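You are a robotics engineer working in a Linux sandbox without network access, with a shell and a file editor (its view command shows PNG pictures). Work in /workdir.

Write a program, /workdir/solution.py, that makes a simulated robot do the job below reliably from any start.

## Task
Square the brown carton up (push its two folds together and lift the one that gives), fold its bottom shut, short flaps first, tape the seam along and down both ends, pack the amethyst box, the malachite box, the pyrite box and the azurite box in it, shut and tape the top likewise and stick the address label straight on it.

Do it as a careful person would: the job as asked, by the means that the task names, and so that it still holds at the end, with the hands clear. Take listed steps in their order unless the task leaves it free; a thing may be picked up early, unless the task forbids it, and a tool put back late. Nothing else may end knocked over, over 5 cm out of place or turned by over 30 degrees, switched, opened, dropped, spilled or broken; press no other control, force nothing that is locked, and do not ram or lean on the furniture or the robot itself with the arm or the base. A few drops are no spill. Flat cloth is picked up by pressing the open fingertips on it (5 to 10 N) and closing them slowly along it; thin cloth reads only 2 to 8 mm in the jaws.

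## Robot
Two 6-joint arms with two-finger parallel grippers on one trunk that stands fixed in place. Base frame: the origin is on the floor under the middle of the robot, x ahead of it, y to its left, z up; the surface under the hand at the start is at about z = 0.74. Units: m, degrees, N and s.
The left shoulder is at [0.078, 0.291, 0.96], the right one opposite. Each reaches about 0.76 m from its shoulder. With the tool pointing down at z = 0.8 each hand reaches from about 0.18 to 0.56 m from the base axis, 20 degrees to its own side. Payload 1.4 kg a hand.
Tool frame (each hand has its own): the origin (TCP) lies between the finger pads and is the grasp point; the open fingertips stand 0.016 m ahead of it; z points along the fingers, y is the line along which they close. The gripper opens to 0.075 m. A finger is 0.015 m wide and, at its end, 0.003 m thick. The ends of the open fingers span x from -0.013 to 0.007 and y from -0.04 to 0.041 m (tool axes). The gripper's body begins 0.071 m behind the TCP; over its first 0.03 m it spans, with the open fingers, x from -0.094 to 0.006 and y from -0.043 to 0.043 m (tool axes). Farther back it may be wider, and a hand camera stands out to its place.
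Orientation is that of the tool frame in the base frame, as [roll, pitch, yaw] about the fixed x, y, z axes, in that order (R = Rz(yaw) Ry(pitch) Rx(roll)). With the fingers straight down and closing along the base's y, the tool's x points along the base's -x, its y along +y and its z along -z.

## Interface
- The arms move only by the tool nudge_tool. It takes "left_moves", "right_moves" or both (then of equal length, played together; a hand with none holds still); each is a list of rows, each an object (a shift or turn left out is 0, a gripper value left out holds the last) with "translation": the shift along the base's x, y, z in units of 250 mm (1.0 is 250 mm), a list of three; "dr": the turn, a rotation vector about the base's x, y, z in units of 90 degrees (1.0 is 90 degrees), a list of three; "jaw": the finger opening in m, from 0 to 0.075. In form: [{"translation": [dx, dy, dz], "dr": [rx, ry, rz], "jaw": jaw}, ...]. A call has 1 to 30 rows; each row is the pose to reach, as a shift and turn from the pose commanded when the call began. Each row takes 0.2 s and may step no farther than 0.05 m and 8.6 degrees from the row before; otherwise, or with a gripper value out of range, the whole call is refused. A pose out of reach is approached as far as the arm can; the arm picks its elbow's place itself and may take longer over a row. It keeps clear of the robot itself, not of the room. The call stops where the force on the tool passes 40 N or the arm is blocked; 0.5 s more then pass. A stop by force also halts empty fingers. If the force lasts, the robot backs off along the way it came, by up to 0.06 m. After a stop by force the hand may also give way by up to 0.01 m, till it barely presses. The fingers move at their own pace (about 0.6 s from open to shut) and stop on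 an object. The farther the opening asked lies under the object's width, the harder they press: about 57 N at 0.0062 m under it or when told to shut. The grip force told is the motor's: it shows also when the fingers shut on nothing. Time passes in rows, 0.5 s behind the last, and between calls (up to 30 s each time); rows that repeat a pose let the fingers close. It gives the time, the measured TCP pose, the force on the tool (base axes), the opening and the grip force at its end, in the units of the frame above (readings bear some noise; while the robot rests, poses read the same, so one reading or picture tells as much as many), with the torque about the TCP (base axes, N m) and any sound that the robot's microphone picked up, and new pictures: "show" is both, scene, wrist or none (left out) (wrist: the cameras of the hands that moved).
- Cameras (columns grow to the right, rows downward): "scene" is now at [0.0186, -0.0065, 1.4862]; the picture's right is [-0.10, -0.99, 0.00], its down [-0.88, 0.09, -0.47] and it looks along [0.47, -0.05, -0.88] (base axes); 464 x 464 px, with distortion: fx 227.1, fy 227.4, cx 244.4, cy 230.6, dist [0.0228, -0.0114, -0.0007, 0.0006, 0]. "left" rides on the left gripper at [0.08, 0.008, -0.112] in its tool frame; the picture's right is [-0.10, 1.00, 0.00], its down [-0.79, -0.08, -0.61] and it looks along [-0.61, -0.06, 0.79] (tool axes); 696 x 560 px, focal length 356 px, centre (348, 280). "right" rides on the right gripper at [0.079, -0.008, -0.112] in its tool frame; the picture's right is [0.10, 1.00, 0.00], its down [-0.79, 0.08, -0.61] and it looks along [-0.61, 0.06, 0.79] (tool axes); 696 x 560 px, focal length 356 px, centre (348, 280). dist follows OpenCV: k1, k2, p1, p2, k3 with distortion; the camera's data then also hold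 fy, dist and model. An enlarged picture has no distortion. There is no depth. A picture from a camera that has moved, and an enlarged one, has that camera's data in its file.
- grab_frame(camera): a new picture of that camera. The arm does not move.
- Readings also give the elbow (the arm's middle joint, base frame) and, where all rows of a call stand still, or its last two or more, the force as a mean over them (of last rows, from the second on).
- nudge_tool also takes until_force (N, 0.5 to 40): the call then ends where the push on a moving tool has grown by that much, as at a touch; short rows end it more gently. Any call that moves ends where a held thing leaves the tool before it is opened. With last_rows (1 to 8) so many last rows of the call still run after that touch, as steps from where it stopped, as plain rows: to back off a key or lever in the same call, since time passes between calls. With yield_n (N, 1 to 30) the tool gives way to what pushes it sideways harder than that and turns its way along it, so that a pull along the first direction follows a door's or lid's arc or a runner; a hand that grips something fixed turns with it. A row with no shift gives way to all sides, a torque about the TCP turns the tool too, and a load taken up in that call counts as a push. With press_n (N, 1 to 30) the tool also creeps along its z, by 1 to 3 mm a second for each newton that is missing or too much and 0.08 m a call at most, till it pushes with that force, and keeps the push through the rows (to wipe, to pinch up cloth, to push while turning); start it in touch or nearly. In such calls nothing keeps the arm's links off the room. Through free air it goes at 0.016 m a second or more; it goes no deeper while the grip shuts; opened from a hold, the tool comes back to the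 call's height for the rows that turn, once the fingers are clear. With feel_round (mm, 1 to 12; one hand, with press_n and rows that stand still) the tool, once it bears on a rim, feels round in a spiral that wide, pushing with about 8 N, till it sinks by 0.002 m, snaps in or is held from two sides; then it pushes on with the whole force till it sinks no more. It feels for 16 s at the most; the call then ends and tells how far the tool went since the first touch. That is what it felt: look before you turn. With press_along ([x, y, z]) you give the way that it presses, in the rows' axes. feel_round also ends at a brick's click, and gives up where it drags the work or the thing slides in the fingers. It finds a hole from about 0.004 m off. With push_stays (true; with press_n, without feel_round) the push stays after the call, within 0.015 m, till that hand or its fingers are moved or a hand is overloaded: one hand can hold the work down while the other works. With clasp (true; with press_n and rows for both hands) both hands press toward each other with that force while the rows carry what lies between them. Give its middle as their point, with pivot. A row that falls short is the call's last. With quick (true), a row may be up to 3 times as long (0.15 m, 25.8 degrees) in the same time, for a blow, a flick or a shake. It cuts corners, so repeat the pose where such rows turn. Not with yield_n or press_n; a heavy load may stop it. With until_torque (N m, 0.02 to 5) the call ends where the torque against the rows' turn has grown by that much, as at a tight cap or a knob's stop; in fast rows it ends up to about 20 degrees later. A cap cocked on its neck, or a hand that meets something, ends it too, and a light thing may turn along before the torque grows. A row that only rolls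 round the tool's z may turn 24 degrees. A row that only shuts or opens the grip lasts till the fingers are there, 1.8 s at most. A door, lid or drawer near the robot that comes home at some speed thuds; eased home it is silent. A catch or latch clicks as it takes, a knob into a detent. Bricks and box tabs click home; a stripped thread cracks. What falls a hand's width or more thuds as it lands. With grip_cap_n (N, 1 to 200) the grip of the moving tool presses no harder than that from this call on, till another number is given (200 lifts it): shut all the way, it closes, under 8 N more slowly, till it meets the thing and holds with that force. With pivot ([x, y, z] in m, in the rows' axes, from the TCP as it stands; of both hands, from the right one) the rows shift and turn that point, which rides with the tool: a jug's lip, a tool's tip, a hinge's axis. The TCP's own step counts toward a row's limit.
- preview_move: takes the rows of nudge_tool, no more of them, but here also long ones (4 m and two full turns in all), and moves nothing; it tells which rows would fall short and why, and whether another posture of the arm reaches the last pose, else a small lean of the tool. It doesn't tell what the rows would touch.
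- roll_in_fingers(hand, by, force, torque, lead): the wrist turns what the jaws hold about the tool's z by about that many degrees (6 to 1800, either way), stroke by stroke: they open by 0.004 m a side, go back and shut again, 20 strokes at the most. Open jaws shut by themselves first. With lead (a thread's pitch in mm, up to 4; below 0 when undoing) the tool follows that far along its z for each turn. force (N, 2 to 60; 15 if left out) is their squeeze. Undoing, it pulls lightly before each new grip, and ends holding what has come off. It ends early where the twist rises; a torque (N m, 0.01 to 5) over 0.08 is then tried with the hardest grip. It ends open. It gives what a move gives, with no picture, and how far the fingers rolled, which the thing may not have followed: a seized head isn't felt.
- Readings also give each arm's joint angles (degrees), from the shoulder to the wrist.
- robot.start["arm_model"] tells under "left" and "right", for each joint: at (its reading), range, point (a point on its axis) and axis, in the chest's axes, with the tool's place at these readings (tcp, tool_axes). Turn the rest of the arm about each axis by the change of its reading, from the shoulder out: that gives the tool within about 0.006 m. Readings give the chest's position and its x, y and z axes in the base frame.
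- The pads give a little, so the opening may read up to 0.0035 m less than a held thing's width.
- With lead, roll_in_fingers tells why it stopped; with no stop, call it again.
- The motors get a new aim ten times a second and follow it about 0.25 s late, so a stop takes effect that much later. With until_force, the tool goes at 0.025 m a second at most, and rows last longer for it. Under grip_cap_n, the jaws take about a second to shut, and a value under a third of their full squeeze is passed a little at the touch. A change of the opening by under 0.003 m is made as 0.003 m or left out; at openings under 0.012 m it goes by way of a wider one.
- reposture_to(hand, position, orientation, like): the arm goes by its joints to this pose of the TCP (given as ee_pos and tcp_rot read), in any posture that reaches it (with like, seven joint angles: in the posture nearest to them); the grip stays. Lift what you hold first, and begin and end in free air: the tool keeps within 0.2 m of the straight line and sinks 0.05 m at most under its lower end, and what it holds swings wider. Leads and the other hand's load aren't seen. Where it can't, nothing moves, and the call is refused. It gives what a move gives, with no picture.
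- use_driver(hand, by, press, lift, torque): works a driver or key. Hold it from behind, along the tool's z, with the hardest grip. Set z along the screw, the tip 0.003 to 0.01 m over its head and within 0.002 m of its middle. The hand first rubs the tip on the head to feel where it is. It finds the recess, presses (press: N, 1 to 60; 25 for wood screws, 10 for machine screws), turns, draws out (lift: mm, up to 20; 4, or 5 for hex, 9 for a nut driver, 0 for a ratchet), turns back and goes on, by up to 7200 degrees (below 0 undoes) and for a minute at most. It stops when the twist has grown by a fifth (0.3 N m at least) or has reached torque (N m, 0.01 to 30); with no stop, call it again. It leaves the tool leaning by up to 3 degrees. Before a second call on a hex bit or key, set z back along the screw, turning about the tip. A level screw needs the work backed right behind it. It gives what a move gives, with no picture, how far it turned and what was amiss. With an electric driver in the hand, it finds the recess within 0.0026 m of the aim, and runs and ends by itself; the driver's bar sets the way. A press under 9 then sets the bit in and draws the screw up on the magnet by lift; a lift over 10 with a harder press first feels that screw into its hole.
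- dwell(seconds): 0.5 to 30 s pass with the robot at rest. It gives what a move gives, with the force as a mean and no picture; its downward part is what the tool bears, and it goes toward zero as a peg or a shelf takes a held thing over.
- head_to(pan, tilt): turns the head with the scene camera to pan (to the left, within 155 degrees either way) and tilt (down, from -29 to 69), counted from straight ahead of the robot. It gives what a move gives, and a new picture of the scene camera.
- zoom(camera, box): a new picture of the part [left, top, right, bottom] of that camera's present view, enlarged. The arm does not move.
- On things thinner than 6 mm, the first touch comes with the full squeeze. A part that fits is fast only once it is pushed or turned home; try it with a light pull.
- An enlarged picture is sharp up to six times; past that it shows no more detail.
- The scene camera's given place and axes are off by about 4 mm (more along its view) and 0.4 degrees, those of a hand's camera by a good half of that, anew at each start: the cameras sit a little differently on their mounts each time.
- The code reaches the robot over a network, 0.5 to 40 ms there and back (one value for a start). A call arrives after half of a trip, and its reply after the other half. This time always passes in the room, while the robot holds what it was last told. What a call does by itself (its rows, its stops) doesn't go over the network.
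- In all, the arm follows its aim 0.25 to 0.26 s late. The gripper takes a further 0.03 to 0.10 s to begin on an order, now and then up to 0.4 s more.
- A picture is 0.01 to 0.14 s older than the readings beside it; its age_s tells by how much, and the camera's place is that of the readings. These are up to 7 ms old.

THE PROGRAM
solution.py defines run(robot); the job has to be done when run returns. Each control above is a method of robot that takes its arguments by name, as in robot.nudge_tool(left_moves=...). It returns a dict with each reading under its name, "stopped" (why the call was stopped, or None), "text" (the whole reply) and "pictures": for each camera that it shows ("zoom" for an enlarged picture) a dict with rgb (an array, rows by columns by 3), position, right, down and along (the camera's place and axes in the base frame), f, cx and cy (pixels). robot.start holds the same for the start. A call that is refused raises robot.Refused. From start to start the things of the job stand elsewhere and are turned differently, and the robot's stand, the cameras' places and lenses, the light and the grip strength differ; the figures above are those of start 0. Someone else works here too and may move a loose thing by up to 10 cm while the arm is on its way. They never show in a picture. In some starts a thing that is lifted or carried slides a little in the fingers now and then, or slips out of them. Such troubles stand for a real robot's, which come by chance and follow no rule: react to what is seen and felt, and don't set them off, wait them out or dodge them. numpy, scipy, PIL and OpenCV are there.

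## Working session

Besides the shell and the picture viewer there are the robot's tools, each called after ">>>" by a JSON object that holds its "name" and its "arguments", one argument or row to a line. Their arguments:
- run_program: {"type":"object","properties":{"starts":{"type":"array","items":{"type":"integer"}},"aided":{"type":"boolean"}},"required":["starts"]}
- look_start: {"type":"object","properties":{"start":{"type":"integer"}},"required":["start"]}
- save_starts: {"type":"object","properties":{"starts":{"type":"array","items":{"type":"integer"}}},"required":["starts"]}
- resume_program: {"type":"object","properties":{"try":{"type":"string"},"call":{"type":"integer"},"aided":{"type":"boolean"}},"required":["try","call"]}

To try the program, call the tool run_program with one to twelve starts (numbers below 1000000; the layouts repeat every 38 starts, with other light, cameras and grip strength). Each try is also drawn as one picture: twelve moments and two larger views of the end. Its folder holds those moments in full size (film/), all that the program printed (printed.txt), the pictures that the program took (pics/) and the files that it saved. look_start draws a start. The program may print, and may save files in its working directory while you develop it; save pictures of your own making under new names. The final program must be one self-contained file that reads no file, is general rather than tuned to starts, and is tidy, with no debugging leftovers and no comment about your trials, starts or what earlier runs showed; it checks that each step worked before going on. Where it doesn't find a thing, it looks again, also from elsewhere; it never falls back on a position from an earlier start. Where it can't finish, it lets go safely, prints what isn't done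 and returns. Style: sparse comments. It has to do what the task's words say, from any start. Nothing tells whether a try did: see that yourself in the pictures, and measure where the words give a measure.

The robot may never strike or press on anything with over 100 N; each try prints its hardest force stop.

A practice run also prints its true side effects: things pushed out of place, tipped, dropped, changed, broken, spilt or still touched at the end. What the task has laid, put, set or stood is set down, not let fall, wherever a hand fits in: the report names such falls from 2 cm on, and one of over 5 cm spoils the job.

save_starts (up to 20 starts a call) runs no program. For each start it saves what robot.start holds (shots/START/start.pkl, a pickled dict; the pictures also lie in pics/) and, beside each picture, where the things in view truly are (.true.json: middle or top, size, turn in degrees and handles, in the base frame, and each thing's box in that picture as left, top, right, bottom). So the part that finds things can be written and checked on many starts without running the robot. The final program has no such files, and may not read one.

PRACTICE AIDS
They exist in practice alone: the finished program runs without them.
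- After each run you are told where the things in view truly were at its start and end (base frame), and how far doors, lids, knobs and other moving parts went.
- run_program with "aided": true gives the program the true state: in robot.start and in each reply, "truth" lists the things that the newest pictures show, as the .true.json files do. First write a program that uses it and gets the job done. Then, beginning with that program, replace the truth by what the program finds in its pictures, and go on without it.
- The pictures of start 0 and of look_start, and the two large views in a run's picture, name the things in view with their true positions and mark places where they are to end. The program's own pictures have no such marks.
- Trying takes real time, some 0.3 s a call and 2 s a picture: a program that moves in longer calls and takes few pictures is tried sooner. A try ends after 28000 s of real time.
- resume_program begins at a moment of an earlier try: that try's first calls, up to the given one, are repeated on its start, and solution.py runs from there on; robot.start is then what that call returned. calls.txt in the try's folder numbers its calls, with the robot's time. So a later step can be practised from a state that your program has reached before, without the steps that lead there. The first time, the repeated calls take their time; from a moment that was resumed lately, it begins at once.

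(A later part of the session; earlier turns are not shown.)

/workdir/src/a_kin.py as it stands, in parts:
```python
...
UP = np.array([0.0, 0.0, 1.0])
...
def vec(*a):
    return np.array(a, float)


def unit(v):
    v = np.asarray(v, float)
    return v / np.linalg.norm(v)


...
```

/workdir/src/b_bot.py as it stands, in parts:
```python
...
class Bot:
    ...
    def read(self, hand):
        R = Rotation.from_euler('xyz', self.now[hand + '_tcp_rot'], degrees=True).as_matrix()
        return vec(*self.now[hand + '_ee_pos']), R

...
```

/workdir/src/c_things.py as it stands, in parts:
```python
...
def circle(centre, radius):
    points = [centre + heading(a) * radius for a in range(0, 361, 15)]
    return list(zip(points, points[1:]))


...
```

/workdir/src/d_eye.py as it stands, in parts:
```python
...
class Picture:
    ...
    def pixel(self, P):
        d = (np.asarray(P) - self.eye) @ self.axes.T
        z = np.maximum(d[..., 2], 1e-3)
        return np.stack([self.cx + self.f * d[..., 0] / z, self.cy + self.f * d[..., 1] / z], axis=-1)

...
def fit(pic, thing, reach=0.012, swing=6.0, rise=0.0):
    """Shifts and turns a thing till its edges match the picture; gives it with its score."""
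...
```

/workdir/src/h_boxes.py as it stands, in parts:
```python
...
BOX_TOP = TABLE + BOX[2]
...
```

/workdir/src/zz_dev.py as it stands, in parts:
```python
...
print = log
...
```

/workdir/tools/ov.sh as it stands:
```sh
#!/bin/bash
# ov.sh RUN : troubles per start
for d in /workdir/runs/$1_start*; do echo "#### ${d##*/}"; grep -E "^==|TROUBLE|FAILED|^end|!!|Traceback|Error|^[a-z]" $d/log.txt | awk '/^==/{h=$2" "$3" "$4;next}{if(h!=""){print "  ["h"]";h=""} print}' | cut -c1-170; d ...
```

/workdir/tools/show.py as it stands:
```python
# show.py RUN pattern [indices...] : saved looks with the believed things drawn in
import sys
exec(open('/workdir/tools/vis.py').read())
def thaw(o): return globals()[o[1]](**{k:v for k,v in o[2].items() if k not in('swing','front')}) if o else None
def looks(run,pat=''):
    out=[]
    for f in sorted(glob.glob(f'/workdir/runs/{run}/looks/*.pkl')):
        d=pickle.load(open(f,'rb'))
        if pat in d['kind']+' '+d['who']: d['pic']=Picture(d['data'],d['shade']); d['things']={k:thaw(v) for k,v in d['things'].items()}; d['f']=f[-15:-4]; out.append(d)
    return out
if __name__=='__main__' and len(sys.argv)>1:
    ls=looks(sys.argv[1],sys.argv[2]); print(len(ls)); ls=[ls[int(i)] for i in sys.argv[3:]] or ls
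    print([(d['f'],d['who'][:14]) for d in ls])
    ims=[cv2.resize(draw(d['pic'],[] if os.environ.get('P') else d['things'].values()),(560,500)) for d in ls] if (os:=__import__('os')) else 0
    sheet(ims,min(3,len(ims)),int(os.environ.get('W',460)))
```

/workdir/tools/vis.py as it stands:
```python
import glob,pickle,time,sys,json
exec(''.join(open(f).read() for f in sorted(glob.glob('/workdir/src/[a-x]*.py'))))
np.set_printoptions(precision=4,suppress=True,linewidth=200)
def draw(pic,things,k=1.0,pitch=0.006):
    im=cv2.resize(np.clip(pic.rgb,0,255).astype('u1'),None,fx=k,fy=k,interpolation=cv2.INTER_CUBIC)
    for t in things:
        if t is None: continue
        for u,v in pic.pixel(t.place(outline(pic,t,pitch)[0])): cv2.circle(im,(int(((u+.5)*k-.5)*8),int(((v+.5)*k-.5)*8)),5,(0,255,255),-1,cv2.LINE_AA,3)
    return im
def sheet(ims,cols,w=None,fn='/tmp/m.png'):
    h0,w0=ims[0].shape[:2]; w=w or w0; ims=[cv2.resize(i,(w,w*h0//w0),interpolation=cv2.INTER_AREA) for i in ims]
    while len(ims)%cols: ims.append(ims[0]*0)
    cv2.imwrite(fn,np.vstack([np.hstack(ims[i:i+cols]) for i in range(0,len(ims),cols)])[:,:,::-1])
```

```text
truly, parts that move: brown carton left bottom flap turns from 90 (shut) to 0 (open) degrees: 0 at the start, 0 to 0 on the way, 0 at the end; brown carton front bottom flap turns from 90 (shut) to 0 (open) degrees: 0 at the start, 0 to 0 on the way, 0 at the end; brown carton left wall turns from 90 (shut) to 0 (open) degrees: 2 at the start, 2 to 2 on the way, 2 at the end; brown carton back bottom flap turns from 90 (shut) to 0 (open) degrees: 0 at the start, 0 to 0 on the way, 0 at the end; brown carton back wall turns from 90 (shut) to 0 (open) degrees: 178 at the start, 178 to 178 on the way, 178 at the end; brown carton left top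 flap turns from 90 (shut) to 0 (open) degrees: 0 at the start, 0 to 0 on the way, 0 at the end; brown carton front top flap turns from 90 (shut) to 0 (open) degrees: 0 at the start, 0 to 0 on the way, 0 at the end; brown carton back top flap turns from 90 (shut) to 0 (open) degrees: 0 at the start, 0 to 0 on the way, 0 at the end

start 16: the program ran to its end; ended at 892 s after 555 calls; force stops 0; side effects: none; picture: runs/096_start16/film.png
truly, at the start (base frame, m): brown carton middle [0.393, -0.13, 0.742], turned -68.0 degrees; amethyst box middle [0.233, 0.083, 0.757], turned -98.0 degrees; brown carton inside top [0.354, -0.146, 0.813], turned -68.0 degrees; malachite box middle [0.324, 0.088, 0.757], turned -68.0 degrees; pyrite box middle [0.418, 0.138, 0.757], turned 161.0 degrees; azurite box middle [0.312, 0.249, 0.757], turned -61.0 degrees; address label middle [0.522, 0.142, 0.815], turned -77.0 degrees; brown carton left bottom flap middle [0.306, -0.127, 0.748], turned to 0.0 degrees (shut 90.0, open 0.0); brown carton front bottom flap middle [0.315, -0.161, 0.742], turned to 0.0 degrees (shut 90.0, open 0.0); brown carton left wall middle [0.381, -0.098, 0.748], turned to 2.0 degrees (shut 90.0, open 0.0); brown carton left top flap middle [0.455, -0.068, 0.748], turned to 0.0 degrees (shut 90.0, open 0.0); label feeder middle [0.547, 0.148, 0.777], turned -77.0 degrees; brown carton front top flap middle [0.471, -0.099, 0.742], turned to 0.0 degrees (shut 90.0, open 0.0); brown carton back bottom flap middle [0.367, -0.291, 0.751], turned to 0.0 degrees (shut 90.0, open 0.0); brown carton back wall middle [0.445, -0.26, 0.751], turned to 178.0 degrees (shut 90.0, open 0.0); brown carton back top flap middle [0.523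, -0.229, 0.751], turned to 0.0 degrees (shut 90.0, open 0.0)
truly, at the end (base frame, m): brown carton middle [0.311, -0.137, 0.79], turned 119.0 degrees; amethyst box middle [0.417, -0.102, 0.763], turned -152.0 degrees; brown carton inside top [0.374, -0.103, 0.748], turned 119.0 degrees; malachite box middle [0.335, -0.095, 0.764], turned 29.0 degrees; pyrite box middle [0.418, 0.138, 0.757], turned 161.0 degrees; azurite box middle [0.353, -0.143, 0.763], turned 29.0 degrees; address label middle [0.522, 0.142, 0.815], turned -77.0 degrees; red tape gun middle [0.437, -0.531, 0.769], turned 41.0 degrees; brown carton front top flap middle [0.311, -0.137, 0.874], turned to 1.2 degrees (shut 90.0, open 0.0); brown carton left top flap middle [0.423, -0.194, 0.87], turned to -0.0 degrees (shut 90.0, open 0.0); brown carton left wall middle [0.423, -0.194, 0.79], turned to 87.2 degrees (shut 90.0, open 0.0)
truly, parts that move: brown carton left bottom flap turns from 90 (shut) to 0 (open) degrees: 0 at the start, 0 to 165.9 on the way, 90.1 at the end; brown carton front bottom flap turns from 90 (shut) to 0 (open) degrees: 0 at the start, 0 to 90.6 on the way, 90.4 at the end; brown carton left wall turns from 90 (shut) to 0 (open) degrees: 2 at the start, 2 to 135 on the way, 87.2 at the end; brown carton left top flap turns from 90 (shut) to 0 (open) degrees: 0 at the start, 0 to 0 on the way, -0 at the end; brown carton front top flap turns from 90 (shut) to 0 (open) degrees: 0 at the start, -0.4 to 1.4 on the way, 1.2 at the end; brown carton back bottom flap turns from 90 (shut) to 0 (open) degrees: 0 at the start, -8.8 to 90.6 on the way, 90.4 at the end; brown carton back wall turns from 90 (shut) to 0 (open) degrees: 178 at the start, 45 to 178 on the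 way, 92.8 at the end; brown carton back top flap turns from 90 (shut) to 0 (open) degrees: 0 at the start, -0.3 to 3.2 on the way, -0 at the end

start 17: the program ran to its end; ended at 1117 s after 664 calls; force stops 0; side effects: none; picture: runs/096_start17/film.png
truly, at the start (base frame, m): brown carton middle [0.288, 0.007, 0.742], turned -67.0 degrees; amethyst box middle [0.247, 0.242, 0.757], turned 76.0 degrees; brown carton inside top [0.249, -0.01, 0.813], turned -67.0 degrees; malachite box middle [0.347, 0.206, 0.757], turned 162.0 degrees; pyrite box middle [0.402, 0.34, 0.757], turned -166.0 degrees; azurite box middle [0.299, 0.334, 0.757], turned -10.0 degrees; address label middle [0.437, 0.221, 0.815], turned -90.0 degrees; brown carton left wall middle [0.274, 0.039, 0.748], turned to 2.0 degrees (shut 90.0, open 0.0); brown carton left bottom flap middle [0.2, 0.007, 0.748], turned to 0.0 degrees (shut 90.0, open 0.0); brown carton front bottom flap middle [0.211, -0.026, 0.742], turned to 0.0 degrees (shut 90.0, open 0.0); brown carton left top flap middle [0.347, 0.071, 0.748], turned to 0.0 degrees (shut 90.0, open 0.0); brown carton front top flap middle [0.365, 0.04, 0.742], turned to 0.0 degrees (shut 90.0, open 0.0); brown carton back wall middle [0.344, -0.121, 0.751], turned to 178.0 degrees (shut 90.0, open 0.0); brown carton back bottom flap middle [0.267, -0.155, 0.751], turned to 0.0 degrees (shut 90.0, open 0.0); brown carton back top flap middle [0.42, -0.088, 0.751], turned to 0.0 degrees (shut 90.0, open 0.0); label feeder middle [0.463, 0.221, 0.777], turned -90.0 degrees
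truly, at the end (base frame, m): brown carton middle [0.289, -0.065, 0.79], turned 96.0 degrees; amethyst box middle [0.396, -0.025, 0.763], turned -175.0 degrees; azurite box middle [0.401, -0.082, 0.763], turned -178.0 degrees; address label middle [0.437, 0.221, 0.815], turned -90.0 degrees; brown carton left wall middle [0.371, -0.164, 0.79], turned to 90.0 degrees (shut 90.0, open 0.0); brown carton left top flap middle [0.367, -0.129, 0.829], turned to 98.1 degrees (shut 90.0, open 0.0); red tape gun middle [0.582, -0.427, 0.789], turned 153.0 degrees
truly, parts that move: brown carton left wall turns from 90 (shut) to 0 (open) degrees: 2 at the start, 2 to 135 on the way, 90 at the end; brown carton left bottom flap turns from 90 (shut) to 0 (open) degrees: 0 at the start, 0 to 165 on the way, 89.9 at the end; brown carton front bottom flap turns from 90 (shut) to 0 (open) degrees: 0 at the start, 0 to 91.2 on the way, 90.2 at the end; brown carton left top flap turns from 90 (shut) to 0 (open) degrees: 0 at the start, 0 to 161.7 on the way, 98.1 at the end; brown carton front top flap turns from 90 (shut) to 0 (open) degrees: 0 at the start, -1 to 72.3 on the way, 41.6 at the end; brown carton back wall turns from 90 (shut) to 0 (open) degrees: 178 at the start, 45 to 178 on the way, 90 at the end; brown carton back bottom flap turns from 90 (shut) to 0 (open) degrees: 0 at the start, -7.2 to 90.9 on the way, 90.2 at the end; brown carton back top flap turns from 90 (shut) to 0 (open) degrees: 0 at the start, -7.6 to 81 on the way, 43.9 at the end

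start 19: the program ran to its end; ended at 1372 s after 780 calls; force stops 0; side effects: swap label feed tipped; swap label is still touched; picture: runs/096_start19/film.png
truly, at the start (base frame, m): brown carton middle [0.376, -0.218, 0.742], turned -79.0 degrees; amethyst box middle [0.277, 0.047, 0.757], turned 123.0 degrees; brown carton inside top [0.334, -0.226, 0.813], turned -79.0 degrees; malachite box middle [0.271, 0.15, 0.757], turned -111.0 degrees; pyrite box middle [0.357, 0.034, 0.757], turned -81.0 degrees; azurite box middle [0.364, 0.157, 0.757], turned 137.0 degrees; address label middle [0.522, 0.125, 0.815], turned -118.0 degrees; brown carton left bottom flap middle [0.29, -0.199, 0.748], turned to 0.0 degrees (shut 90.0, open 0.0); brown carton left wall middle [0.369, -0.183, 0.748], turned to 2.0 degrees (shut 90.0, open 0.0); brown carton front bottom flap middle [0.293, -0.234, 0.742], turned to 0.0 degrees (shut 90.0, open 0.0); brown carton left top flap middle [0.447, -0.167, 0.748], turned to 0.0 degrees (shut 90.0, open 0.0); brown carton front top flap middle [0.458, -0.201, 0.742], turned to 0.0 degrees (shut 90.0, open 0.0); brown carton back bottom flap middle [0.321, -0.371, 0.751], turned to 0.0 degrees (shut 90.0, open 0.0); brown carton back wall middle [0.403, -0.355, 0.751], turned to 178.0 degrees (shut 90.0, open 0.0); brown carton back top flap middle [0.485, -0.338, 0.751], turned to 0.0 degrees (shut 90.0, open 0.0); label feeder middle [0.545, 0.113, 0.777], turned -118.0 degrees
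truly, at the end (base frame, m): brown carton middle [0.4, -0.233, 0.79], turned -91.0 degrees; address label middle [0.12, 0.517, 0.892], turned -149.0 degrees; brown carton right wall middle [0.326, -0.338, 0.79], turned to 90.4 degrees (shut 90.0, open 0.0); brown carton right top flap middle [0.327, -0.303, 0.832], turned to 92.8 degrees (shut 90.0, open 0.0); brown carton back top flap middle [0.292, -0.23, 0.838], turned to 90.6 degrees (shut 90.0, open 0.0); brown carton back wall middle [0.256, -0.229, 0.79], turned to 89.6 degrees (shut 90.0, open 0.0); brown carton front top flap middle [0.364, -0.233, 0.838], turned to 90.5 degrees (shut 90.0, open 0.0); red tape gun middle [0.453, -0.532, 0.769], turned 47.0 degrees; brown carton left top flap middle [0.329, -0.16, 0.829], turned to 98.2 degrees (shut 90.0, open 0.0); brown carton left wall middle [0.33, -0.124, 0.79], turned to 90.4 degrees (shut 90.0, open 0.0)
truly, parts that move: brown carton left bottom flap turns from 90 (shut) to 0 (open) degrees: 0 at the start, 0 to 165.1 on the way, 89.7 at the end; brown carton left wall turns from 90 (shut) to 0 (open) degrees: 2 at the start, 2 to 135 on the way, 90.4 at the end; brown carton front bottom flap turns from 90 (shut) to 0 (open) degrees: 0 at the start, -0.3 to 91.2 on the way, 90 at the end; brown carton left top flap turns from 90 (shut) to 0 (open) degrees: 0 at the start, 0 to 162 on the way, 98.2 at the end; brown carton front top flap turns from 90 (shut) to 0 (open) degrees: 0 at the start, 0 to 90.6 on the way, 90.5 at the end; brown carton back bottom flap turns from 90 (shut) to 0 (open) degrees: 0 at the start, -4.6 to 90.9 on the way, 90 at the end; brown carton back wall turns from 90 (shut) to 0 (open) degrees: 178 at the start, 45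 to 178 on the way, 89.6 at the end; brown carton back top flap turns from 90 (shut) to 0 (open) degrees: 0 at the start, -10.2 to 90.6 on the way, 90.6 at the end

start 29: the program ran to its end; ended at 1333 s after 734 calls; force stops 0; side effects: swap label on the floor; picture: runs/096_start29/film.png
truly, at the start (base frame, m): brown carton middle [0.348, -0.161, 0.742], turned -98.0 degrees; amethyst box middle [0.332, 0.025, 0.757], turned -64.0 degrees; brown carton inside top [0.307, -0.155, 0.813], turned -98.0 degrees; malachite box middle [0.297, 0.13, 0.757], turned -144.0 degrees; pyrite box middle [0.521, -0.126, 0.757], turned -167.0 degrees; azurite box middle [0.46, 0.181, 0.757], turned -94.0 degrees; address label middle [0.521, 0.026, 0.815], turned -74.0 degrees; brown carton left bottom flap middle [0.274, -0.115, 0.748], turned to 0.0 degrees (shut 90.0, open 0.0); brown carton front bottom flap middle [0.265, -0.149, 0.742], turned to 0.0 degrees (shut 90.0, open 0.0); brown carton left wall middle [0.353, -0.127, 0.748], turned to 2.0 degrees (shut 90.0, open 0.0); brown carton back bottom flap middle [0.245, -0.288, 0.751], turned to 0.0 degrees (shut 90.0, open 0.0); brown carton back wall middle [0.328, -0.3, 0.751], turned to 178.0 degrees (shut 90.0, open 0.0); brown carton left top flap middle [0.432, -0.138, 0.748], turned to 0.0 degrees (shut 90.0, open 0.0); brown carton front top flap middle [0.431, -0.174, 0.742], turned to 0.0 degrees (shut 90.0, open 0.0); brown carton back top flap middle [0.411, -0.312, 0.751], turned to 0.0 degrees (shut 90.0, open 0.0); label feeder middle [0.546, 0.034, 0.777], turned -74.0 degrees
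truly, at the end (base frame, m): 
truly, parts that move: brown carton left bottom flap turns from 90 (shut) to 0 (open) degrees: 0 at the start, 0 to 164.8 on the way, 89.7 at the end; brown carton front bottom flap turns from 90 (shut) to 0 (open) degrees: 0 at the start, -0.5 to 91.2 on the way, 90 at the end; brown carton left wall turns from 90 (shut) to 0 (open) degrees: 2 at the start, 2 to 135 on the way, 89.2 at the end; brown carton back bottom flap turns from 90 (shut) to 0 (open) degrees: 0 at the start, -10.4 to 90.1 on the way, 90 at the end; brown carton back wall turns from 90 (shut) to 0 (open) degrees: 178 at the start, 45 to 178 on the way, 90.8 at the end; brown carton left top flap turns from 90 (shut) to 0 (open) degrees: 0 at the start, 0 to 162.9 on the way, 102.2 at the end; brown carton front top flap turns from 90 (shut) to 0 (open) degrees: 0 at the start, -1.6 to 91.2 on the way, 91 at the end; brown carton back top flap turns from 90 (shut) to 0 (open) degrees: 0 at the start, -7.3 to 90.7 on the way, 90.6 at the end

start 30: the program ran to its end; ended at 277 s after 174 calls; force stops 0; side effects: none; picture: runs/096_start30/film.png
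truly, at the start (base frame, m): brown carton middle [0.286, -0.11, 0.742], turned -68.0 degrees; amethyst box middle [0.215, 0.169, 0.757], turned 61.0 degrees; brown carton inside top [0.247, -0.126, 0.813], turned -68.0 degrees; malachite box middle [0.259, 0.252, 0.757], turned -5.0 degrees; pyrite box middle [0.528, -0.053, 0.757], turned 135.0 degrees; azurite box middle [0.323, 0.119, 0.757], turned 24.0 degrees; address label middle [0.414, 0.124, 0.815], turned -91.0 degrees; label feeder middle [0.44, 0.124, 0.777], turned -91.0 degrees; brown carton left wall middle [0.273, -0.078, 0.748], turned to 2.0 degrees (shut 90.0, open 0.0); brown carton left bottom flap middle [0.198, -0.107, 0.748], turned to 0.0 degrees (shut 90.0, open 0.0); brown carton left top flap middle [0.347, -0.048, 0.748], turned to 0.0 degrees (shut 90.0, open 0.0); brown carton front bottom flap middle [0.208, -0.142, 0.742], turned to 0.0 degrees (shut 90.0, open 0.0); brown carton front top flap middle [0.364, -0.079, 0.742], turned to 0.0 degrees (shut 90.0, open 0.0); brown carton back wall middle [0.338, -0.24, 0.751], turned to 178.0 degrees (shut 90.0, open 0.0); brown carton back bottom flap middle [0.26, -0.271, 0.751], turned to 0.0 degrees (shut 90.0, open 0.0); brown carton back top flap middle [0.416, -0.209, 0.751], turned to 0.0 degrees (shut 90.0, open 0.0)
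truly, at the end (base frame, m): brown carton middle [0.286, -0.11, 0.742], turned -68.0 degrees; amethyst box middle [0.368, 0.265, 0.757], turned -180.0 degrees; brown carton inside top [0.247, -0.126, 0.813], turned -68.0 degrees; malachite box middle [0.259, 0.252, 0.757], turned -5.0 degrees; pyrite box middle [0.528, -0.053, 0.757], turned 135.0 degrees; azurite box middle [0.323, 0.119, 0.757], turned 24.0 degrees; address label middle [0.414, 0.124, 0.815], turned -91.0 degrees; brown carton right bottom flap middle [0.277, -0.303, 0.744], turned to -0.0 degrees (shut 90.0, open 0.0); brown carton back bottom flap middle [0.26, -0.271, 0.751], turned to 0.0 degrees (shut 90.0, open 0.0); red tape gun middle [0.406, -0.506, 0.769], turned -9.0 degrees; brown carton back wall middle [0.338, -0.24, 0.751], turned to 178.0 degrees (shut 90.0, open 0.0); brown carton front bottom flap middle [0.208, -0.142, 0.742], turned to 0.0 degrees (shut 90.0, open 0.0); brown carton left bottom flap middle [0.198, -0.107, 0.748], turned to 0.0 degrees (shut 90.0, open 0.0); brown carton back top flap middle [0.416, -0.209, 0.751], turned to 0.0 degrees (shut 90.0, open 0.0)
truly, parts that move: brown carton left wall turns from 90 (shut) to 0 (open) degrees: 2 at the start, 2 to 2 on the way, 2 at the end; brown carton left bottom flap turns from 90 (shut) to 0 (open) degrees: 0 at the start, 0 to 0 on the way, 0 at the end; brown carton left top flap turns from 90 (shut) to 0 (open) degrees: 0 at the start, 0 to 0 on the way, 0 at the end; brown carton front bottom flap turns from 90 (shut) to 0 (open) degrees: 0 at the start, 0 to 0 on the way, 0 at the end; brown carton front top flap turns from 90 (shut) to 0 (open) degrees: 0 at the start, 0 to 0 on the way, 0 at the end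; brown carton back wall turns from 90 (shut) to 0 (open) degrees: 178 at the start, 178 to 178 on the way, 178 at the end; brown carton back bottom flap turns from 90 (shut) to 0 (open) degrees: 0 at the start, 0 to 0 on the way, 0 at the end; brown carton back top flap turns from 90 (shut) to 0 (open) degrees: 0 at the start, 0 to 0 on the way, 0 at the end
```

```bash
cd /workdir; tools/ov.sh 096 | cut -c1-190 | uniq -c | cut -c5-
```

```text
  1 #### 096_start11
  1   [10 pack t=660.8]
  1   TROUBLE: a move ended early: stopped in row 1 (left hand): the held thing left the tool; the commanded pose is now the measured one
  4   TROUBLE: the fingers do not get round the azurite box
  1 FAILED Trouble('gave up')
  1 #### 096_start13
  1   [16 stick_label t=1203.9]
  1   TROUBLE: the label is not in the fingers
  4   TROUBLE: not found: label
  1 FAILED Trouble('gave up')
  1 #### 096_start15
  1   [2 square_up t=14.7]
  5   TROUBLE: the fingers do not get round the pyrite box
  1 FAILED Trouble('gave up')
  1 #### 096_start16
  1   [10 pack t=587.0]
  5   TROUBLE: the fingers do not get round the pyrite box
  1 FAILED Trouble('gave up')
  1 #### 096_start17
  1   [13 tape_end t=912.3]
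  1   TROUBLE: a move ended early: stopped in row 20 (right hand): the held thing left the tool; the commanded pose is now the measured one
  4   TROUBLE: not found: tape gun
  1 FAILED Trouble('gave up')
  1 #### 096_start19
  1   [5 fold_long_flaps t=258.9]
  1   TROUBLE: a long flap still stands up
  1   [16 stick_label t=1183.7]
  5   TROUBLE: the label is not straight on the carton
  1 FAILED Trouble('gave up')
  1 #### 096_start29
  1   [16 stick_label t=1136.0]
  5   TROUBLE: the label is not straight on the carton
  1 FAILED Trouble('gave up')
  1 #### 096_start3
  1   [17 return_gun t=1201.9]
  1 end 1222.4 C[341 -125 790] y-72 t90 W? B?/?/?/90 T?/103/?/91
  1 #### 096_start30
  1   [2 square_up t=14.2]
  5   TROUBLE: the fingers do not get round the pyrite box
  1 FAILED Trouble('gave up')
  1 #### 096_start5
  1   [10 pack t=582.2]
  1   TROUBLE: a move ended early: stopped in row 30 (left hand): the held thing left the tool; the commanded pose is now the measured one
  1   [13 tape_end t=877.0]
  1   TROUBLE: a move ended early: stopped in row 11 (right hand): the held thing left the tool; the commanded pose is now the measured one
  4   TROUBLE: not found: tape gun
  1 FAILED Trouble('gave up')
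  1 #### 096_start6
  1   [2 square_up t=15.8]
  1   TROUBLE: something lies under the fingers
  1   [8 tape_end t=539.5]
  1   TROUBLE: a move ended early: stopped in row 24 (right hand): the held thing left the tool; the commanded pose is now the measured one
  4   TROUBLE: not found: tape gun
  1 FAILED Trouble('gave up')
  1 #### 096_start9
  1   [6 tape_end t=263.4]
  1   TROUBLE: a move ended early: stopped in row 2 (right hand): the held thing left the tool; the commanded pose is now the measured one
  1   [12 fold_long_flaps t=904.4]
  1    !! reach fold_long_flaps right 1 [-16.  47. 139. -64.   3.  62.]
  1   [16 stick_label t=1219.3]
  1   TROUBLE: the label is not in the fingers
  4   TROUBLE: not found: label
  1 FAILED Trouble('gave up')
```

```bash
cd /workdir && for s in 15 30 11 16; do echo "## $s"; grep -E "   take" runs/096_start$s/log.txt | cut -c1-150 | tail -5;  grep -E "take_box" runs/096_start$s/moves.txt | tail -5 | cut -c1-75; done
```

```text
## 15
   take pyrite Grip(hand='left', turn=90, lean=15, side=0, depth=0.014) [-1 -3 -2] 0.79 [0 0 0]
   take pyrite Grip(hand='left', turn=90, lean=15, side=0, depth=0.014) [-1 -3 -2] 0.79 [-1 -2 -0]
   take pyrite Grip(hand='left', turn=90, lean=15, side=0, depth=0.014) [-1 -3 -3] 0.79 [0 -1 0]
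   take pyrite Grip(hand='left', turn=90, lean=15, side=0, depth=0.014) [-1 -4 -3] 0.78 [-1 -2 2]
   take pyrite Grip(hand='left', turn=90, lean=15, side=0, depth=0.014) [-2 -6 -1] 0.79 [0 0 -0]
260 take_box<clear_boxes<come_to_f l[475 18 767] e[-1 3 -19] w75  C[429 -21
260 settle<take_box<clear_boxes<co l[478 12 789] e[1 -2 3] w75  C[429 -217 
262 take_box<clear_boxes<come_to_f l[482 9 780] e[2 -3 28] w75  C[429 -217 
263 take_box<clear_boxes<come_to_f l[475 12 786] e[0 -0 -2] w75  C[429 -217
265 take_box<clear_boxes<come_to_f l[482 9 780] e[2 -3 28] w75  C[429 -217 
## 30
   take pyrite Grip(hand='right', turn=180, lean=-15, side=0, depth=0.014) [-7 2 -7] 0.82 [-0 -1 -0]
   take pyrite Grip(hand='right', turn=180, lean=-15, side=0, depth=0.014) [-7 1 -8] 0.81 [-0 0 1]
   take pyrite Grip(hand='right', turn=180, lean=-15, side=0, depth=0.014) [-6 2 -6] 0.82 [-1 -1 -2]
   take pyrite Grip(hand='right', turn=180, lean=-15, side=0, depth=0.014) [-7 0 -8] 0.81 [-1 2 -1]
   take pyrite Grip(hand='right', turn=180, lean=-15, side=0, depth=0.014) [-8 2 -8] 0.8 [-0 0 0]
257 take_box<clear_boxes<come_to_f r[522 -57 784] e[-1 1 1] w70  C[312 -175
259 take_box<clear_boxes<come_to_f r[525 -56 776] e[-0 4 30] w69  C[312 -17
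260 take_box<clear_boxes<come_to_f r[523 -56 779] e[0 0 -3] w70  C[312 -175
261 settle<take_box<clear_boxes<co r[521 -57 783] e[-1 -1 0] w70  C[312 -17
263 take_box<clear_boxes<come_to_f r[526 -58 778] e[0 2 31] w69  C[312 -175
## 11
   take azurite Grip(hand='left', turn=0, lean=0, side=0.0, depth=0.006) [-3 -5 -4] 0.77 [-1 0 1]
   take azurite Grip(hand='left', turn=0, lean=0, side=0.0, depth=0.006) [-4 -5 -3] 0.76 [0 1 -0]
   take azurite Grip(hand='left', turn=0, lean=0, side=0.0, depth=0.006) [-3 -5 -5] 0.76 [-0 -1 0]
   take azurite Grip(hand='left', turn=0, lean=0, side=0.0, depth=0.006) [-3 -6 -5] 0.76 [-1 2 2]
   take azurite Grip(hand='left', turn=0, lean=0, side=0.0, depth=0.006) [-4 -4 -3] 0.76 [1 -1 -1]
945 settle<take_box<pack l[399 112 787] e[-0 -3 2] w70  C[381 -112 790] y11
947 take_box<pack l[400 109 776] e[1 -8 17] w70  C[381 -112 790] y119 t90 W
948 take_box<pack l[397 112 785] e[-2 -5 -2] w70  C[381 -112 790] y119 t90 
948 settle<take_box<pack l[399 113 789] e[0 -4 2] w70  C[381 -112 790] y119
950 take_box<pack l[403 112 776] e[3 -4 18] w70  C[381 -112 790] y119 t90 W
## 16
   take pyrite Grip(hand='left', turn=0, lean=8, side=0.0, depth=0.006) [2 1 -3] 0.76 [1 -1 -3]
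   take pyrite Grip(hand='left', turn=0, lean=8, side=0.0, depth=0.006) [3 -0 -6] 0.78 [-2 1 4]
   take pyrite Grip(hand='left', turn=0, lean=8, side=0.0, depth=0.006) [2 -0 -4] 0.79 [-1 1 1]
   take pyrite Grip(hand='left', turn=0, lean=8, side=0.0, depth=0.006) [1 1 -2] 0.78 [-0 1 1]
   take pyrite Grip(hand='left', turn=0, lean=8, side=0.0, depth=0.006) [1 2 -2] 0.78 [-0 -1 0]
874 take_box<pack l[412 143 778] e[-7 3 -9] w70  C[372 -100 790] y119 t90 W
875 settle<take_box<pack l[419 139 788] e[0 -1 1] w70  C[372 -100 790] y119
876 take_box<pack l[423 139 783] e[2 -1 23] w70  C[372 -100 790] y119 t90 W
877 take_box<pack l[417 141 787] e[-1 -0 -1] w70  C[372 -100 790] y119 t90 
879 take_box<pack l[422 139 783] e[1 -1 22] w70  C[372 -100 790] y119 t90 W
```

```bash
cd /workdir && cat > /tmp/v.py <<'E'
import sys; sys.argv=sys.argv[:1]
exec(open('/workdir/tools/show.py').read())
ims=[]
for s,n in ((15,'pyrite'),(30,'pyrite'),(11,'azurite'),(16,'pyrite')):
    d=[d for d in looks(f'096_start{s}','take_box') if d['who'].startswith('look_from<take_box') or d['who'].startswith('take_box')][-1]
    pic=d['pic']; h=d['kind']
    b,sc=fit(pic,d['things'][n],0.022,12,0.012)
    im=draw(pic,[b,d['things']['label']])
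    R=Rotation.from_euler('xyz',d['now'][h+'_tcp_rot'],degrees=True).as_matrix(); p=vec(*d['now'][h+'_ee_pos'])-d['offset'][h]; w=d['now'][h+'_width']
    for y in (-w/2,w/2):
        for x in (-0.0105,0.0045):
            P=p+R@vec(x,y,0.016); u,v=pic.pixel(P); cv2.circle(im,(int(u),int(v)),3,(255,0,0),-1)
            Q=P-unit(UP-R[:,2])*(P[2]-BOX_TOP-b.centre[2])/unit(UP-R[:,2])[2]; u,v=pic.pixel(Q); cv2.circle(im,(int(u),int(v)),3,(0,255,0),-1)
    print(s,d['who'],b,sc,p); ims.append(im)
sheet(ims,2,696)
E
python3 /tmp/v.py
```

```text
15 take_box<clear_boxes<come_to_folds<push_open<squ Box(centre=array([ 0.482 ,  0.0134, -0.0022]), yaw=np.float64(-82.66177974626306)) 0.7917314135628674 [0.469  0.0115 0.7983]
30 take_box<clear_boxes<come_to_folds<push_open<squ Box(centre=array([ 0.5222, -0.0562, -0.008 ]), yaw=np.float64(-47.40183053005358)) 0.8048559213919931 [ 0.5206 -0.0567  0.7968]
11 take_box<pack Box(centre=array([ 0.402 ,  0.114 , -0.0035]), yaw=np.float64(-47.292564707107644)) 0.7597286855395384 [0.3967 0.115  0.8032]
16 take_box<pack Box(centre=array([ 0.422 ,  0.1389, -0.001 ]), yaw=np.float64(-18.83719197616962)) 0.7770156192558197 [0.4128 0.1429 0.8005]
```

View /tmp/m.png

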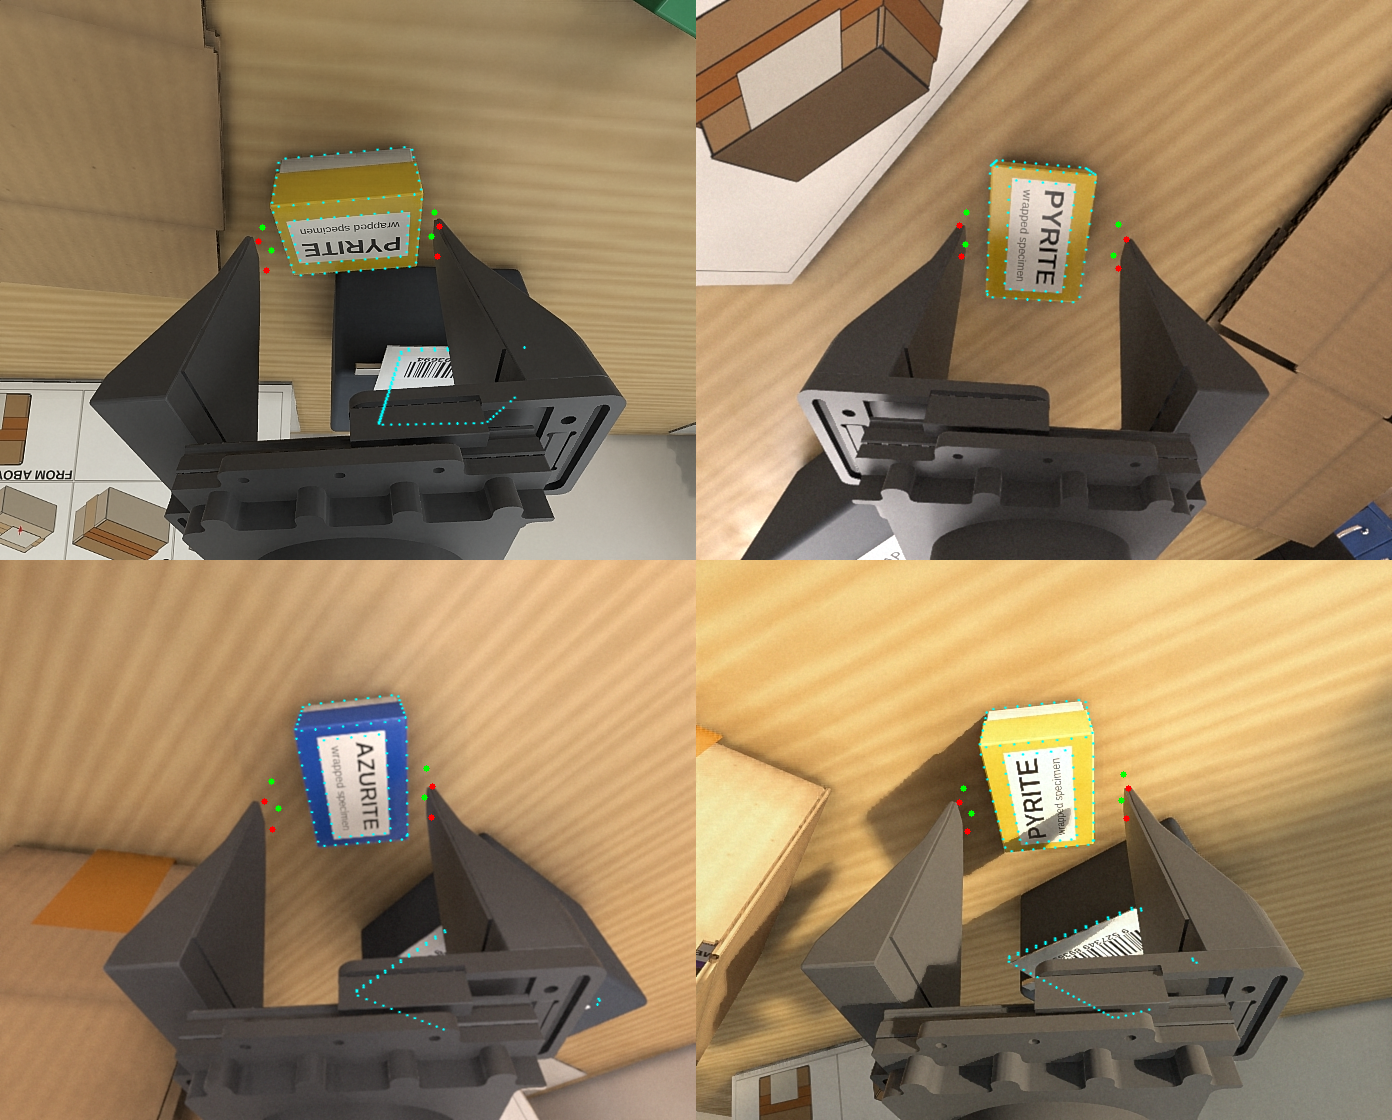

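```bash
cd /workdir && for s in 30 15; do grep -E "take_box" runs/096_start$s/moves.txt | grep -E "e\[\S+ \S+ (2[0-9]|3[0-9])\]" | head -1 | cut -c1-70; done; sed -n 40,52p runs/096_start30/calls.txt; cp solution.py /tmp/dev_solution.py; cat > solution.py <<'E'
import numpy as np, cv2
def run(robot):
    r = robot.dwell(seconds=0.5)
    print({k: v for k, v in r.items() if k.startswith(('left', 'right'))})
    for h in ('left', 'right'):
        cv2.imwrite(h + '.png', robot.grab_frame(camera=h)['pictures'][h]['rgb'][:, :, ::-1])
    cv2.imwrite('z.png', robot.zoom(camera='scene', box=[150, 120, 290, 260])['pictures']['zoom']['rgb'][:, :, ::-1])
E
grep -n "" runs/096_start15/calls.txt | sed -n 40,52p
```

```text
73 take_box<clear_boxes<come_to_f r[528 -59 775] e[2 2 29] w69  C[312 
262 take_box<clear_boxes<come_to_f l[482 9 780] e[2 -3 28] w75  C[429 
40 71.3 s grab_frame
41 73.3 s nudge_tool
42 74.2 s nudge_tool
43 74.9 s nudge_tool
44 75.0 s grab_frame
45 77.0 s nudge_tool
46 77.9 s nudge_tool
47 78.6 s nudge_tool
48 78.6 s grab_frame
49 80.5 s nudge_tool
50 81.3 s nudge_tool
51 82.8 s nudge_tool
52 84.1 s nudge_tool
40:40 70.0 s grab_frame
41:41 72.1 s nudge_tool
42:42 72.8 s nudge_tool
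43:43 73.8 s nudge_tool
44:44 74.5 s nudge_tool
45:45 74.5 s grab_frame
46:46 76.5 s nudge_tool
47:47 77.5 s nudge_tool
48:48 77.5 s grab_frame
49:49 79.5 s nudge_tool
50:50 80.4 s nudge_tool
51:51 82.0 s nudge_tool
52:52 83.3 s nudge_tool
```

>>> {"name": "resume_program", "arguments": {
  "try": "096_start30",
  "call": 41
}}

```text
start 30: the program ran to its end; ended at 74 s after 4 calls; force stops 0; side effects: swap label feed is still touched; picture: runs/097_start30/film.png
truly, at the start (base frame, m): brown carton middle [0.286, -0.11, 0.742], turned -68.0 degrees; amethyst box middle [0.215, 0.169, 0.757], turned 61.0 degrees; brown carton inside top [0.247, -0.126, 0.813], turned -68.0 degrees; malachite box middle [0.259, 0.252, 0.757], turned -5.0 degrees; pyrite box middle [0.528, -0.053, 0.757], turned 135.0 degrees; azurite box middle [0.323, 0.119, 0.757], turned 24.0 degrees; address label middle [0.414, 0.124, 0.815], turned -91.0 degrees; label feeder middle [0.44, 0.124, 0.777], turned -91.0 degrees; brown carton left wall middle [0.273, -0.078, 0.748], turned to 2.0 degrees (shut 90.0, open 0.0); brown carton left bottom flap middle [0.198, -0.107, 0.748], turned to 0.0 degrees (shut 90.0, open 0.0); brown carton left top flap middle [0.347, -0.048, 0.748], turned to 0.0 degrees (shut 90.0, open 0.0); brown carton front bottom flap middle [0.208, -0.142, 0.742], turned to 0.0 degrees (shut 90.0, open 0.0); brown carton front top flap middle [0.364, -0.079, 0.742], turned to 0.0 degrees (shut 90.0, open 0.0); brown carton back wall middle [0.338, -0.24, 0.751], turned to 178.0 degrees (shut 90.0, open 0.0); brown carton back bottom flap middle [0.26, -0.271, 0.751], turned to 0.0 degrees (shut 90.0, open 0.0); brown carton back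 top flap middle [0.416, -0.209, 0.751], turned to 0.0 degrees (shut 90.0, open 0.0)
truly, at the end (base frame, m): brown carton middle [0.286, -0.11, 0.742], turned -68.0 degrees; amethyst box middle [0.368, 0.265, 0.757], turned -180.0 degrees; brown carton inside top [0.247, -0.126, 0.813], turned -68.0 degrees; malachite box middle [0.259, 0.252, 0.757], turned -5.0 degrees; pyrite box middle [0.528, -0.053, 0.757], turned 135.0 degrees; azurite box middle [0.323, 0.119, 0.757], turned 24.0 degrees; address label middle [0.414, 0.124, 0.815], turned -91.0 degrees; brown carton front top flap middle [0.364, -0.079, 0.742], turned to 0.0 degrees (shut 90.0, open 0.0); brown carton left top flap middle [0.347, -0.048, 0.748], turned to 0.0 degrees (shut 90.0, open 0.0); carton leaflet middle [0.704, -0.131, 0.873], turned -84.0 degrees; label feeder middle [0.44, 0.124, 0.777], turned -91.0 degrees; brown carton back top flap middle [0.416, -0.209, 0.751], turned to 0.0 degrees (shut 90.0, open 0.0); brown carton right top flap middle [0.425, -0.243, 0.744], turned to -0.0 degrees (shut 90.0, open 0.0); brown carton left wall middle [0.273, -0.078, 0.748], turned to 2.0 degrees (shut 90.0, open 0.0); brown carton back wall middle [0.338, -0.24, 0.751], turned to 178.0 degrees (shut 90.0, open 0.0); brown carton front bottom flap middle [0.208, -0.142, 0.742], turned to 0.0 degrees (shut 90.0, open 0.0)
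truly, parts that move: brown carton left wall turns from 90 (shut) to 0 (open) degrees: 2 at the start, 2 to 2 on the way, 2 at the end; brown carton left bottom flap turns from 90 (shut) to 0 (open) degrees: 0 at the start, 0 to 0 on the way, 0 at the end; brown carton left top flap turns from 90 (shut) to 0 (open) degrees: 0 at the start, 0 to 0 on the way, 0 at the end; brown carton front bottom flap turns from 90 (shut) to 0 (open) degrees: 0 at the start, 0 to 0 on the way, 0 at the end; brown carton front top flap turns from 90 (shut) to 0 (open) degrees: 0 at the start, 0 to 0 on the way, 0 at the end; brown carton back wall turns from 90 (shut) to 0 (open) degrees: 178 at the start, 178 to 178 on the way, 178 at the end; brown carton back bottom flap turns from 90 (shut) to 0 (open) degrees: 0 at the start, 0 to 0 on the way, 0 at the end; brown carton back top flap turns from 90 (shut) to 0 (open) degrees: 0 at the start, 0 to 0 on the way, 0 at the end
{'left_ee_pos': [0.142, 0.4806, 0.9483], 'left_tcp_rot': [176.0, 7.0, -149.9], 'left_force': [-1.4, -0.9, -0.6], 'left_mean force': [0.2, 0.37, 0.05], 'left_wrist_torque': [0.02, -0.02, 0.03], 'left_width': 0.0749, 'left_grasp_force': 0.1, 'left_joint angles': [-59.4, -15.3, 0.0, 124.3, 62.9, 90.0, -29.0], 'left_elbow': [0.035, 0.2569, 1.2149], 'right_ee_pos': [0.5254, -0.052, 0.7895], 'right_tcp_rot': [-179.6, -14.5, -47.9], 'right_force': [-2.7, -2.2, 10.9], 'right_mean force': [-2.31, -1.75, 11.33], 'right_wrist_torque': [1.31, 0.26, 0.6], 'right_width': 0.069, 'right_grasp_force': 0.0, 'right_joint angles': [37.2, 66.9, 0.0, 48.3, 63.1, 104.4, -95.2], 'right_elbow': [0.2691, -0.141, 1.0639]}
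```

>>> {"name": "resume_program", "arguments": {
  "try": "096_start15",
  "call": 46
}}

```text
start 15: the program ran to its end; ended at 78 s after 4 calls; force stops 0; side effects: swap label is still touched; picture: runs/098_start15/film.png
truly, at the start (base frame, m): brown carton middle [0.442, -0.148, 0.742], turned -100.0 degrees; amethyst box middle [0.335, 0.022, 0.757], turned -85.0 degrees; brown carton inside top [0.4, -0.14, 0.813], turned -100.0 degrees; malachite box middle [0.368, 0.12, 0.757], turned -17.0 degrees; pyrite box middle [0.48, 0.015, 0.757], turned -81.0 degrees; azurite box middle [0.4, 0.223, 0.757], turned -121.0 degrees; address label middle [0.56, 0.07, 0.815], turned -90.0 degrees; brown carton left bottom flap middle [0.369, -0.099, 0.748], turned to 0.0 degrees (shut 90.0, open 0.0); brown carton front bottom flap middle [0.359, -0.133, 0.742], turned to 0.0 degrees (shut 90.0, open 0.0); brown carton left wall middle [0.448, -0.113, 0.748], turned to 2.0 degrees (shut 90.0, open 0.0); brown carton back bottom flap middle [0.334, -0.27, 0.751], turned to 0.0 degrees (shut 90.0, open 0.0); brown carton back wall middle [0.416, -0.286, 0.751], turned to 178.0 degrees (shut 90.0, open 0.0); brown carton left top flap middle [0.527, -0.128, 0.748], turned to 0.0 degrees (shut 90.0, open 0.0); brown carton front top flap middle [0.524, -0.163, 0.742], turned to 0.0 degrees (shut 90.0, open 0.0); brown carton back top flap middle [0.499, -0.301, 0.751], turned to 0.0 degrees (shut 90.0, open 0.0); label feeder middle [0.586, 0.07, 0.777], turned -90.0 degrees
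truly, at the end (base frame, m): brown carton middle [0.442, -0.148, 0.742], turned -100.0 degrees; amethyst box middle [0.325, 0.299, 0.757], turned 1.0 degrees; brown carton inside top [0.4, -0.14, 0.813], turned -100.0 degrees; malachite box middle [0.368, 0.12, 0.757], turned -17.0 degrees; pyrite box middle [0.48, 0.015, 0.757], turned -81.0 degrees; azurite box middle [0.4, 0.223, 0.757], turned -121.0 degrees; address label middle [0.56, 0.07, 0.815], turned -90.0 degrees; brown carton left wall middle [0.448, -0.113, 0.748], turned to 2.0 degrees (shut 90.0, open 0.0); label feeder middle [0.586, 0.07, 0.777], turned -90.0 degrees; brown carton left top flap middle [0.527, -0.128, 0.748], turned to 0.0 degrees (shut 90.0, open 0.0); brown carton left bottom flap middle [0.369, -0.099, 0.748], turned to 0.0 degrees (shut 90.0, open 0.0); brown carton front top flap middle [0.524, -0.163, 0.742], turned to 0.0 degrees (shut 90.0, open 0.0); brown carton front bottom flap middle [0.359, -0.133, 0.742], turned to 0.0 degrees (shut 90.0, open 0.0); brown carton back wall middle [0.416, -0.286, 0.751], turned to 178.0 degrees (shut 90.0, open 0.0); brown carton back top flap middle [0.499, -0.301, 0.751], turned to 0.0 degrees (shut 90.0, open 0.0); brown carton back bottom flap middle [0.334, -0.27, 0.751], turned to 0.0 degrees (shut 90.0, open 0.0)
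truly, parts that move: brown carton left bottom flap turns from 90 (shut) to 0 (open) degrees: 0 at the start, 0 to 0 on the way, 0 at the end; brown carton front bottom flap turns from 90 (shut) to 0 (open) degrees: 0 at the start, 0 to 0 on the way, 0 at the end; brown carton left wall turns from 90 (shut) to 0 (open) degrees: 2 at the start, 2 to 2 on the way, 2 at the end; brown carton back bottom flap turns from 90 (shut) to 0 (open) degrees: 0 at the start, 0 to 0 on the way, 0 at the end; brown carton back wall turns from 90 (shut) to 0 (open) degrees: 178 at the start, 178 to 178 on the way, 178 at the end; brown carton left top flap turns from 90 (shut) to 0 (open) degrees: 0 at the start, 0 to 0 on the way, 0 at the end; brown carton front top flap turns from 90 (shut) to 0 (open) degrees: 0 at the start, 0 to 0 on the way, 0 at the end; brown carton back top flap turns from 90 (shut) to 0 (open) degrees: 0 at the start, 0 to 0 on the way, 0 at the end
{'left_ee_pos': [0.4758, 0.0091, 0.7781], 'left_tcp_rot': [-179.4, 15.6, -172.3], 'left_force': [-1.6, -0.3, 3.6], 'left_mean force': [-1.71, 0.24, 3.02], 'left_wrist_torque': [0.12, -0.15, 0.05], 'left_width': 0.0751, 'left_grasp_force': 0.0, 'left_joint angles': [35.0, 59.5, 0.0, 60.8, 47.7, 100.0, 41.5], 'left_elbow': [0.2631, 0.158, 1.094], 'right_ee_pos': [0.1417, -0.4813, 0.9442], 'right_tcp_rot': [-176.7, 7.0, 150.5], 'right_force': [0.7, -0.3, 0.1], 'right_mean force': [0.15, -0.23, 0.13], 'right_wrist_torque': [-0.01, -0.01, 0.02], 'right_width': 0.0, 'right_grasp_force': 37.5, 'right_joint angles': [-59.9, -14.8, 0.0, 124.8, 62.3, 89.4, -30.1], 'right_elbow': [0.0359, -0.2589, 1.215]}
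```

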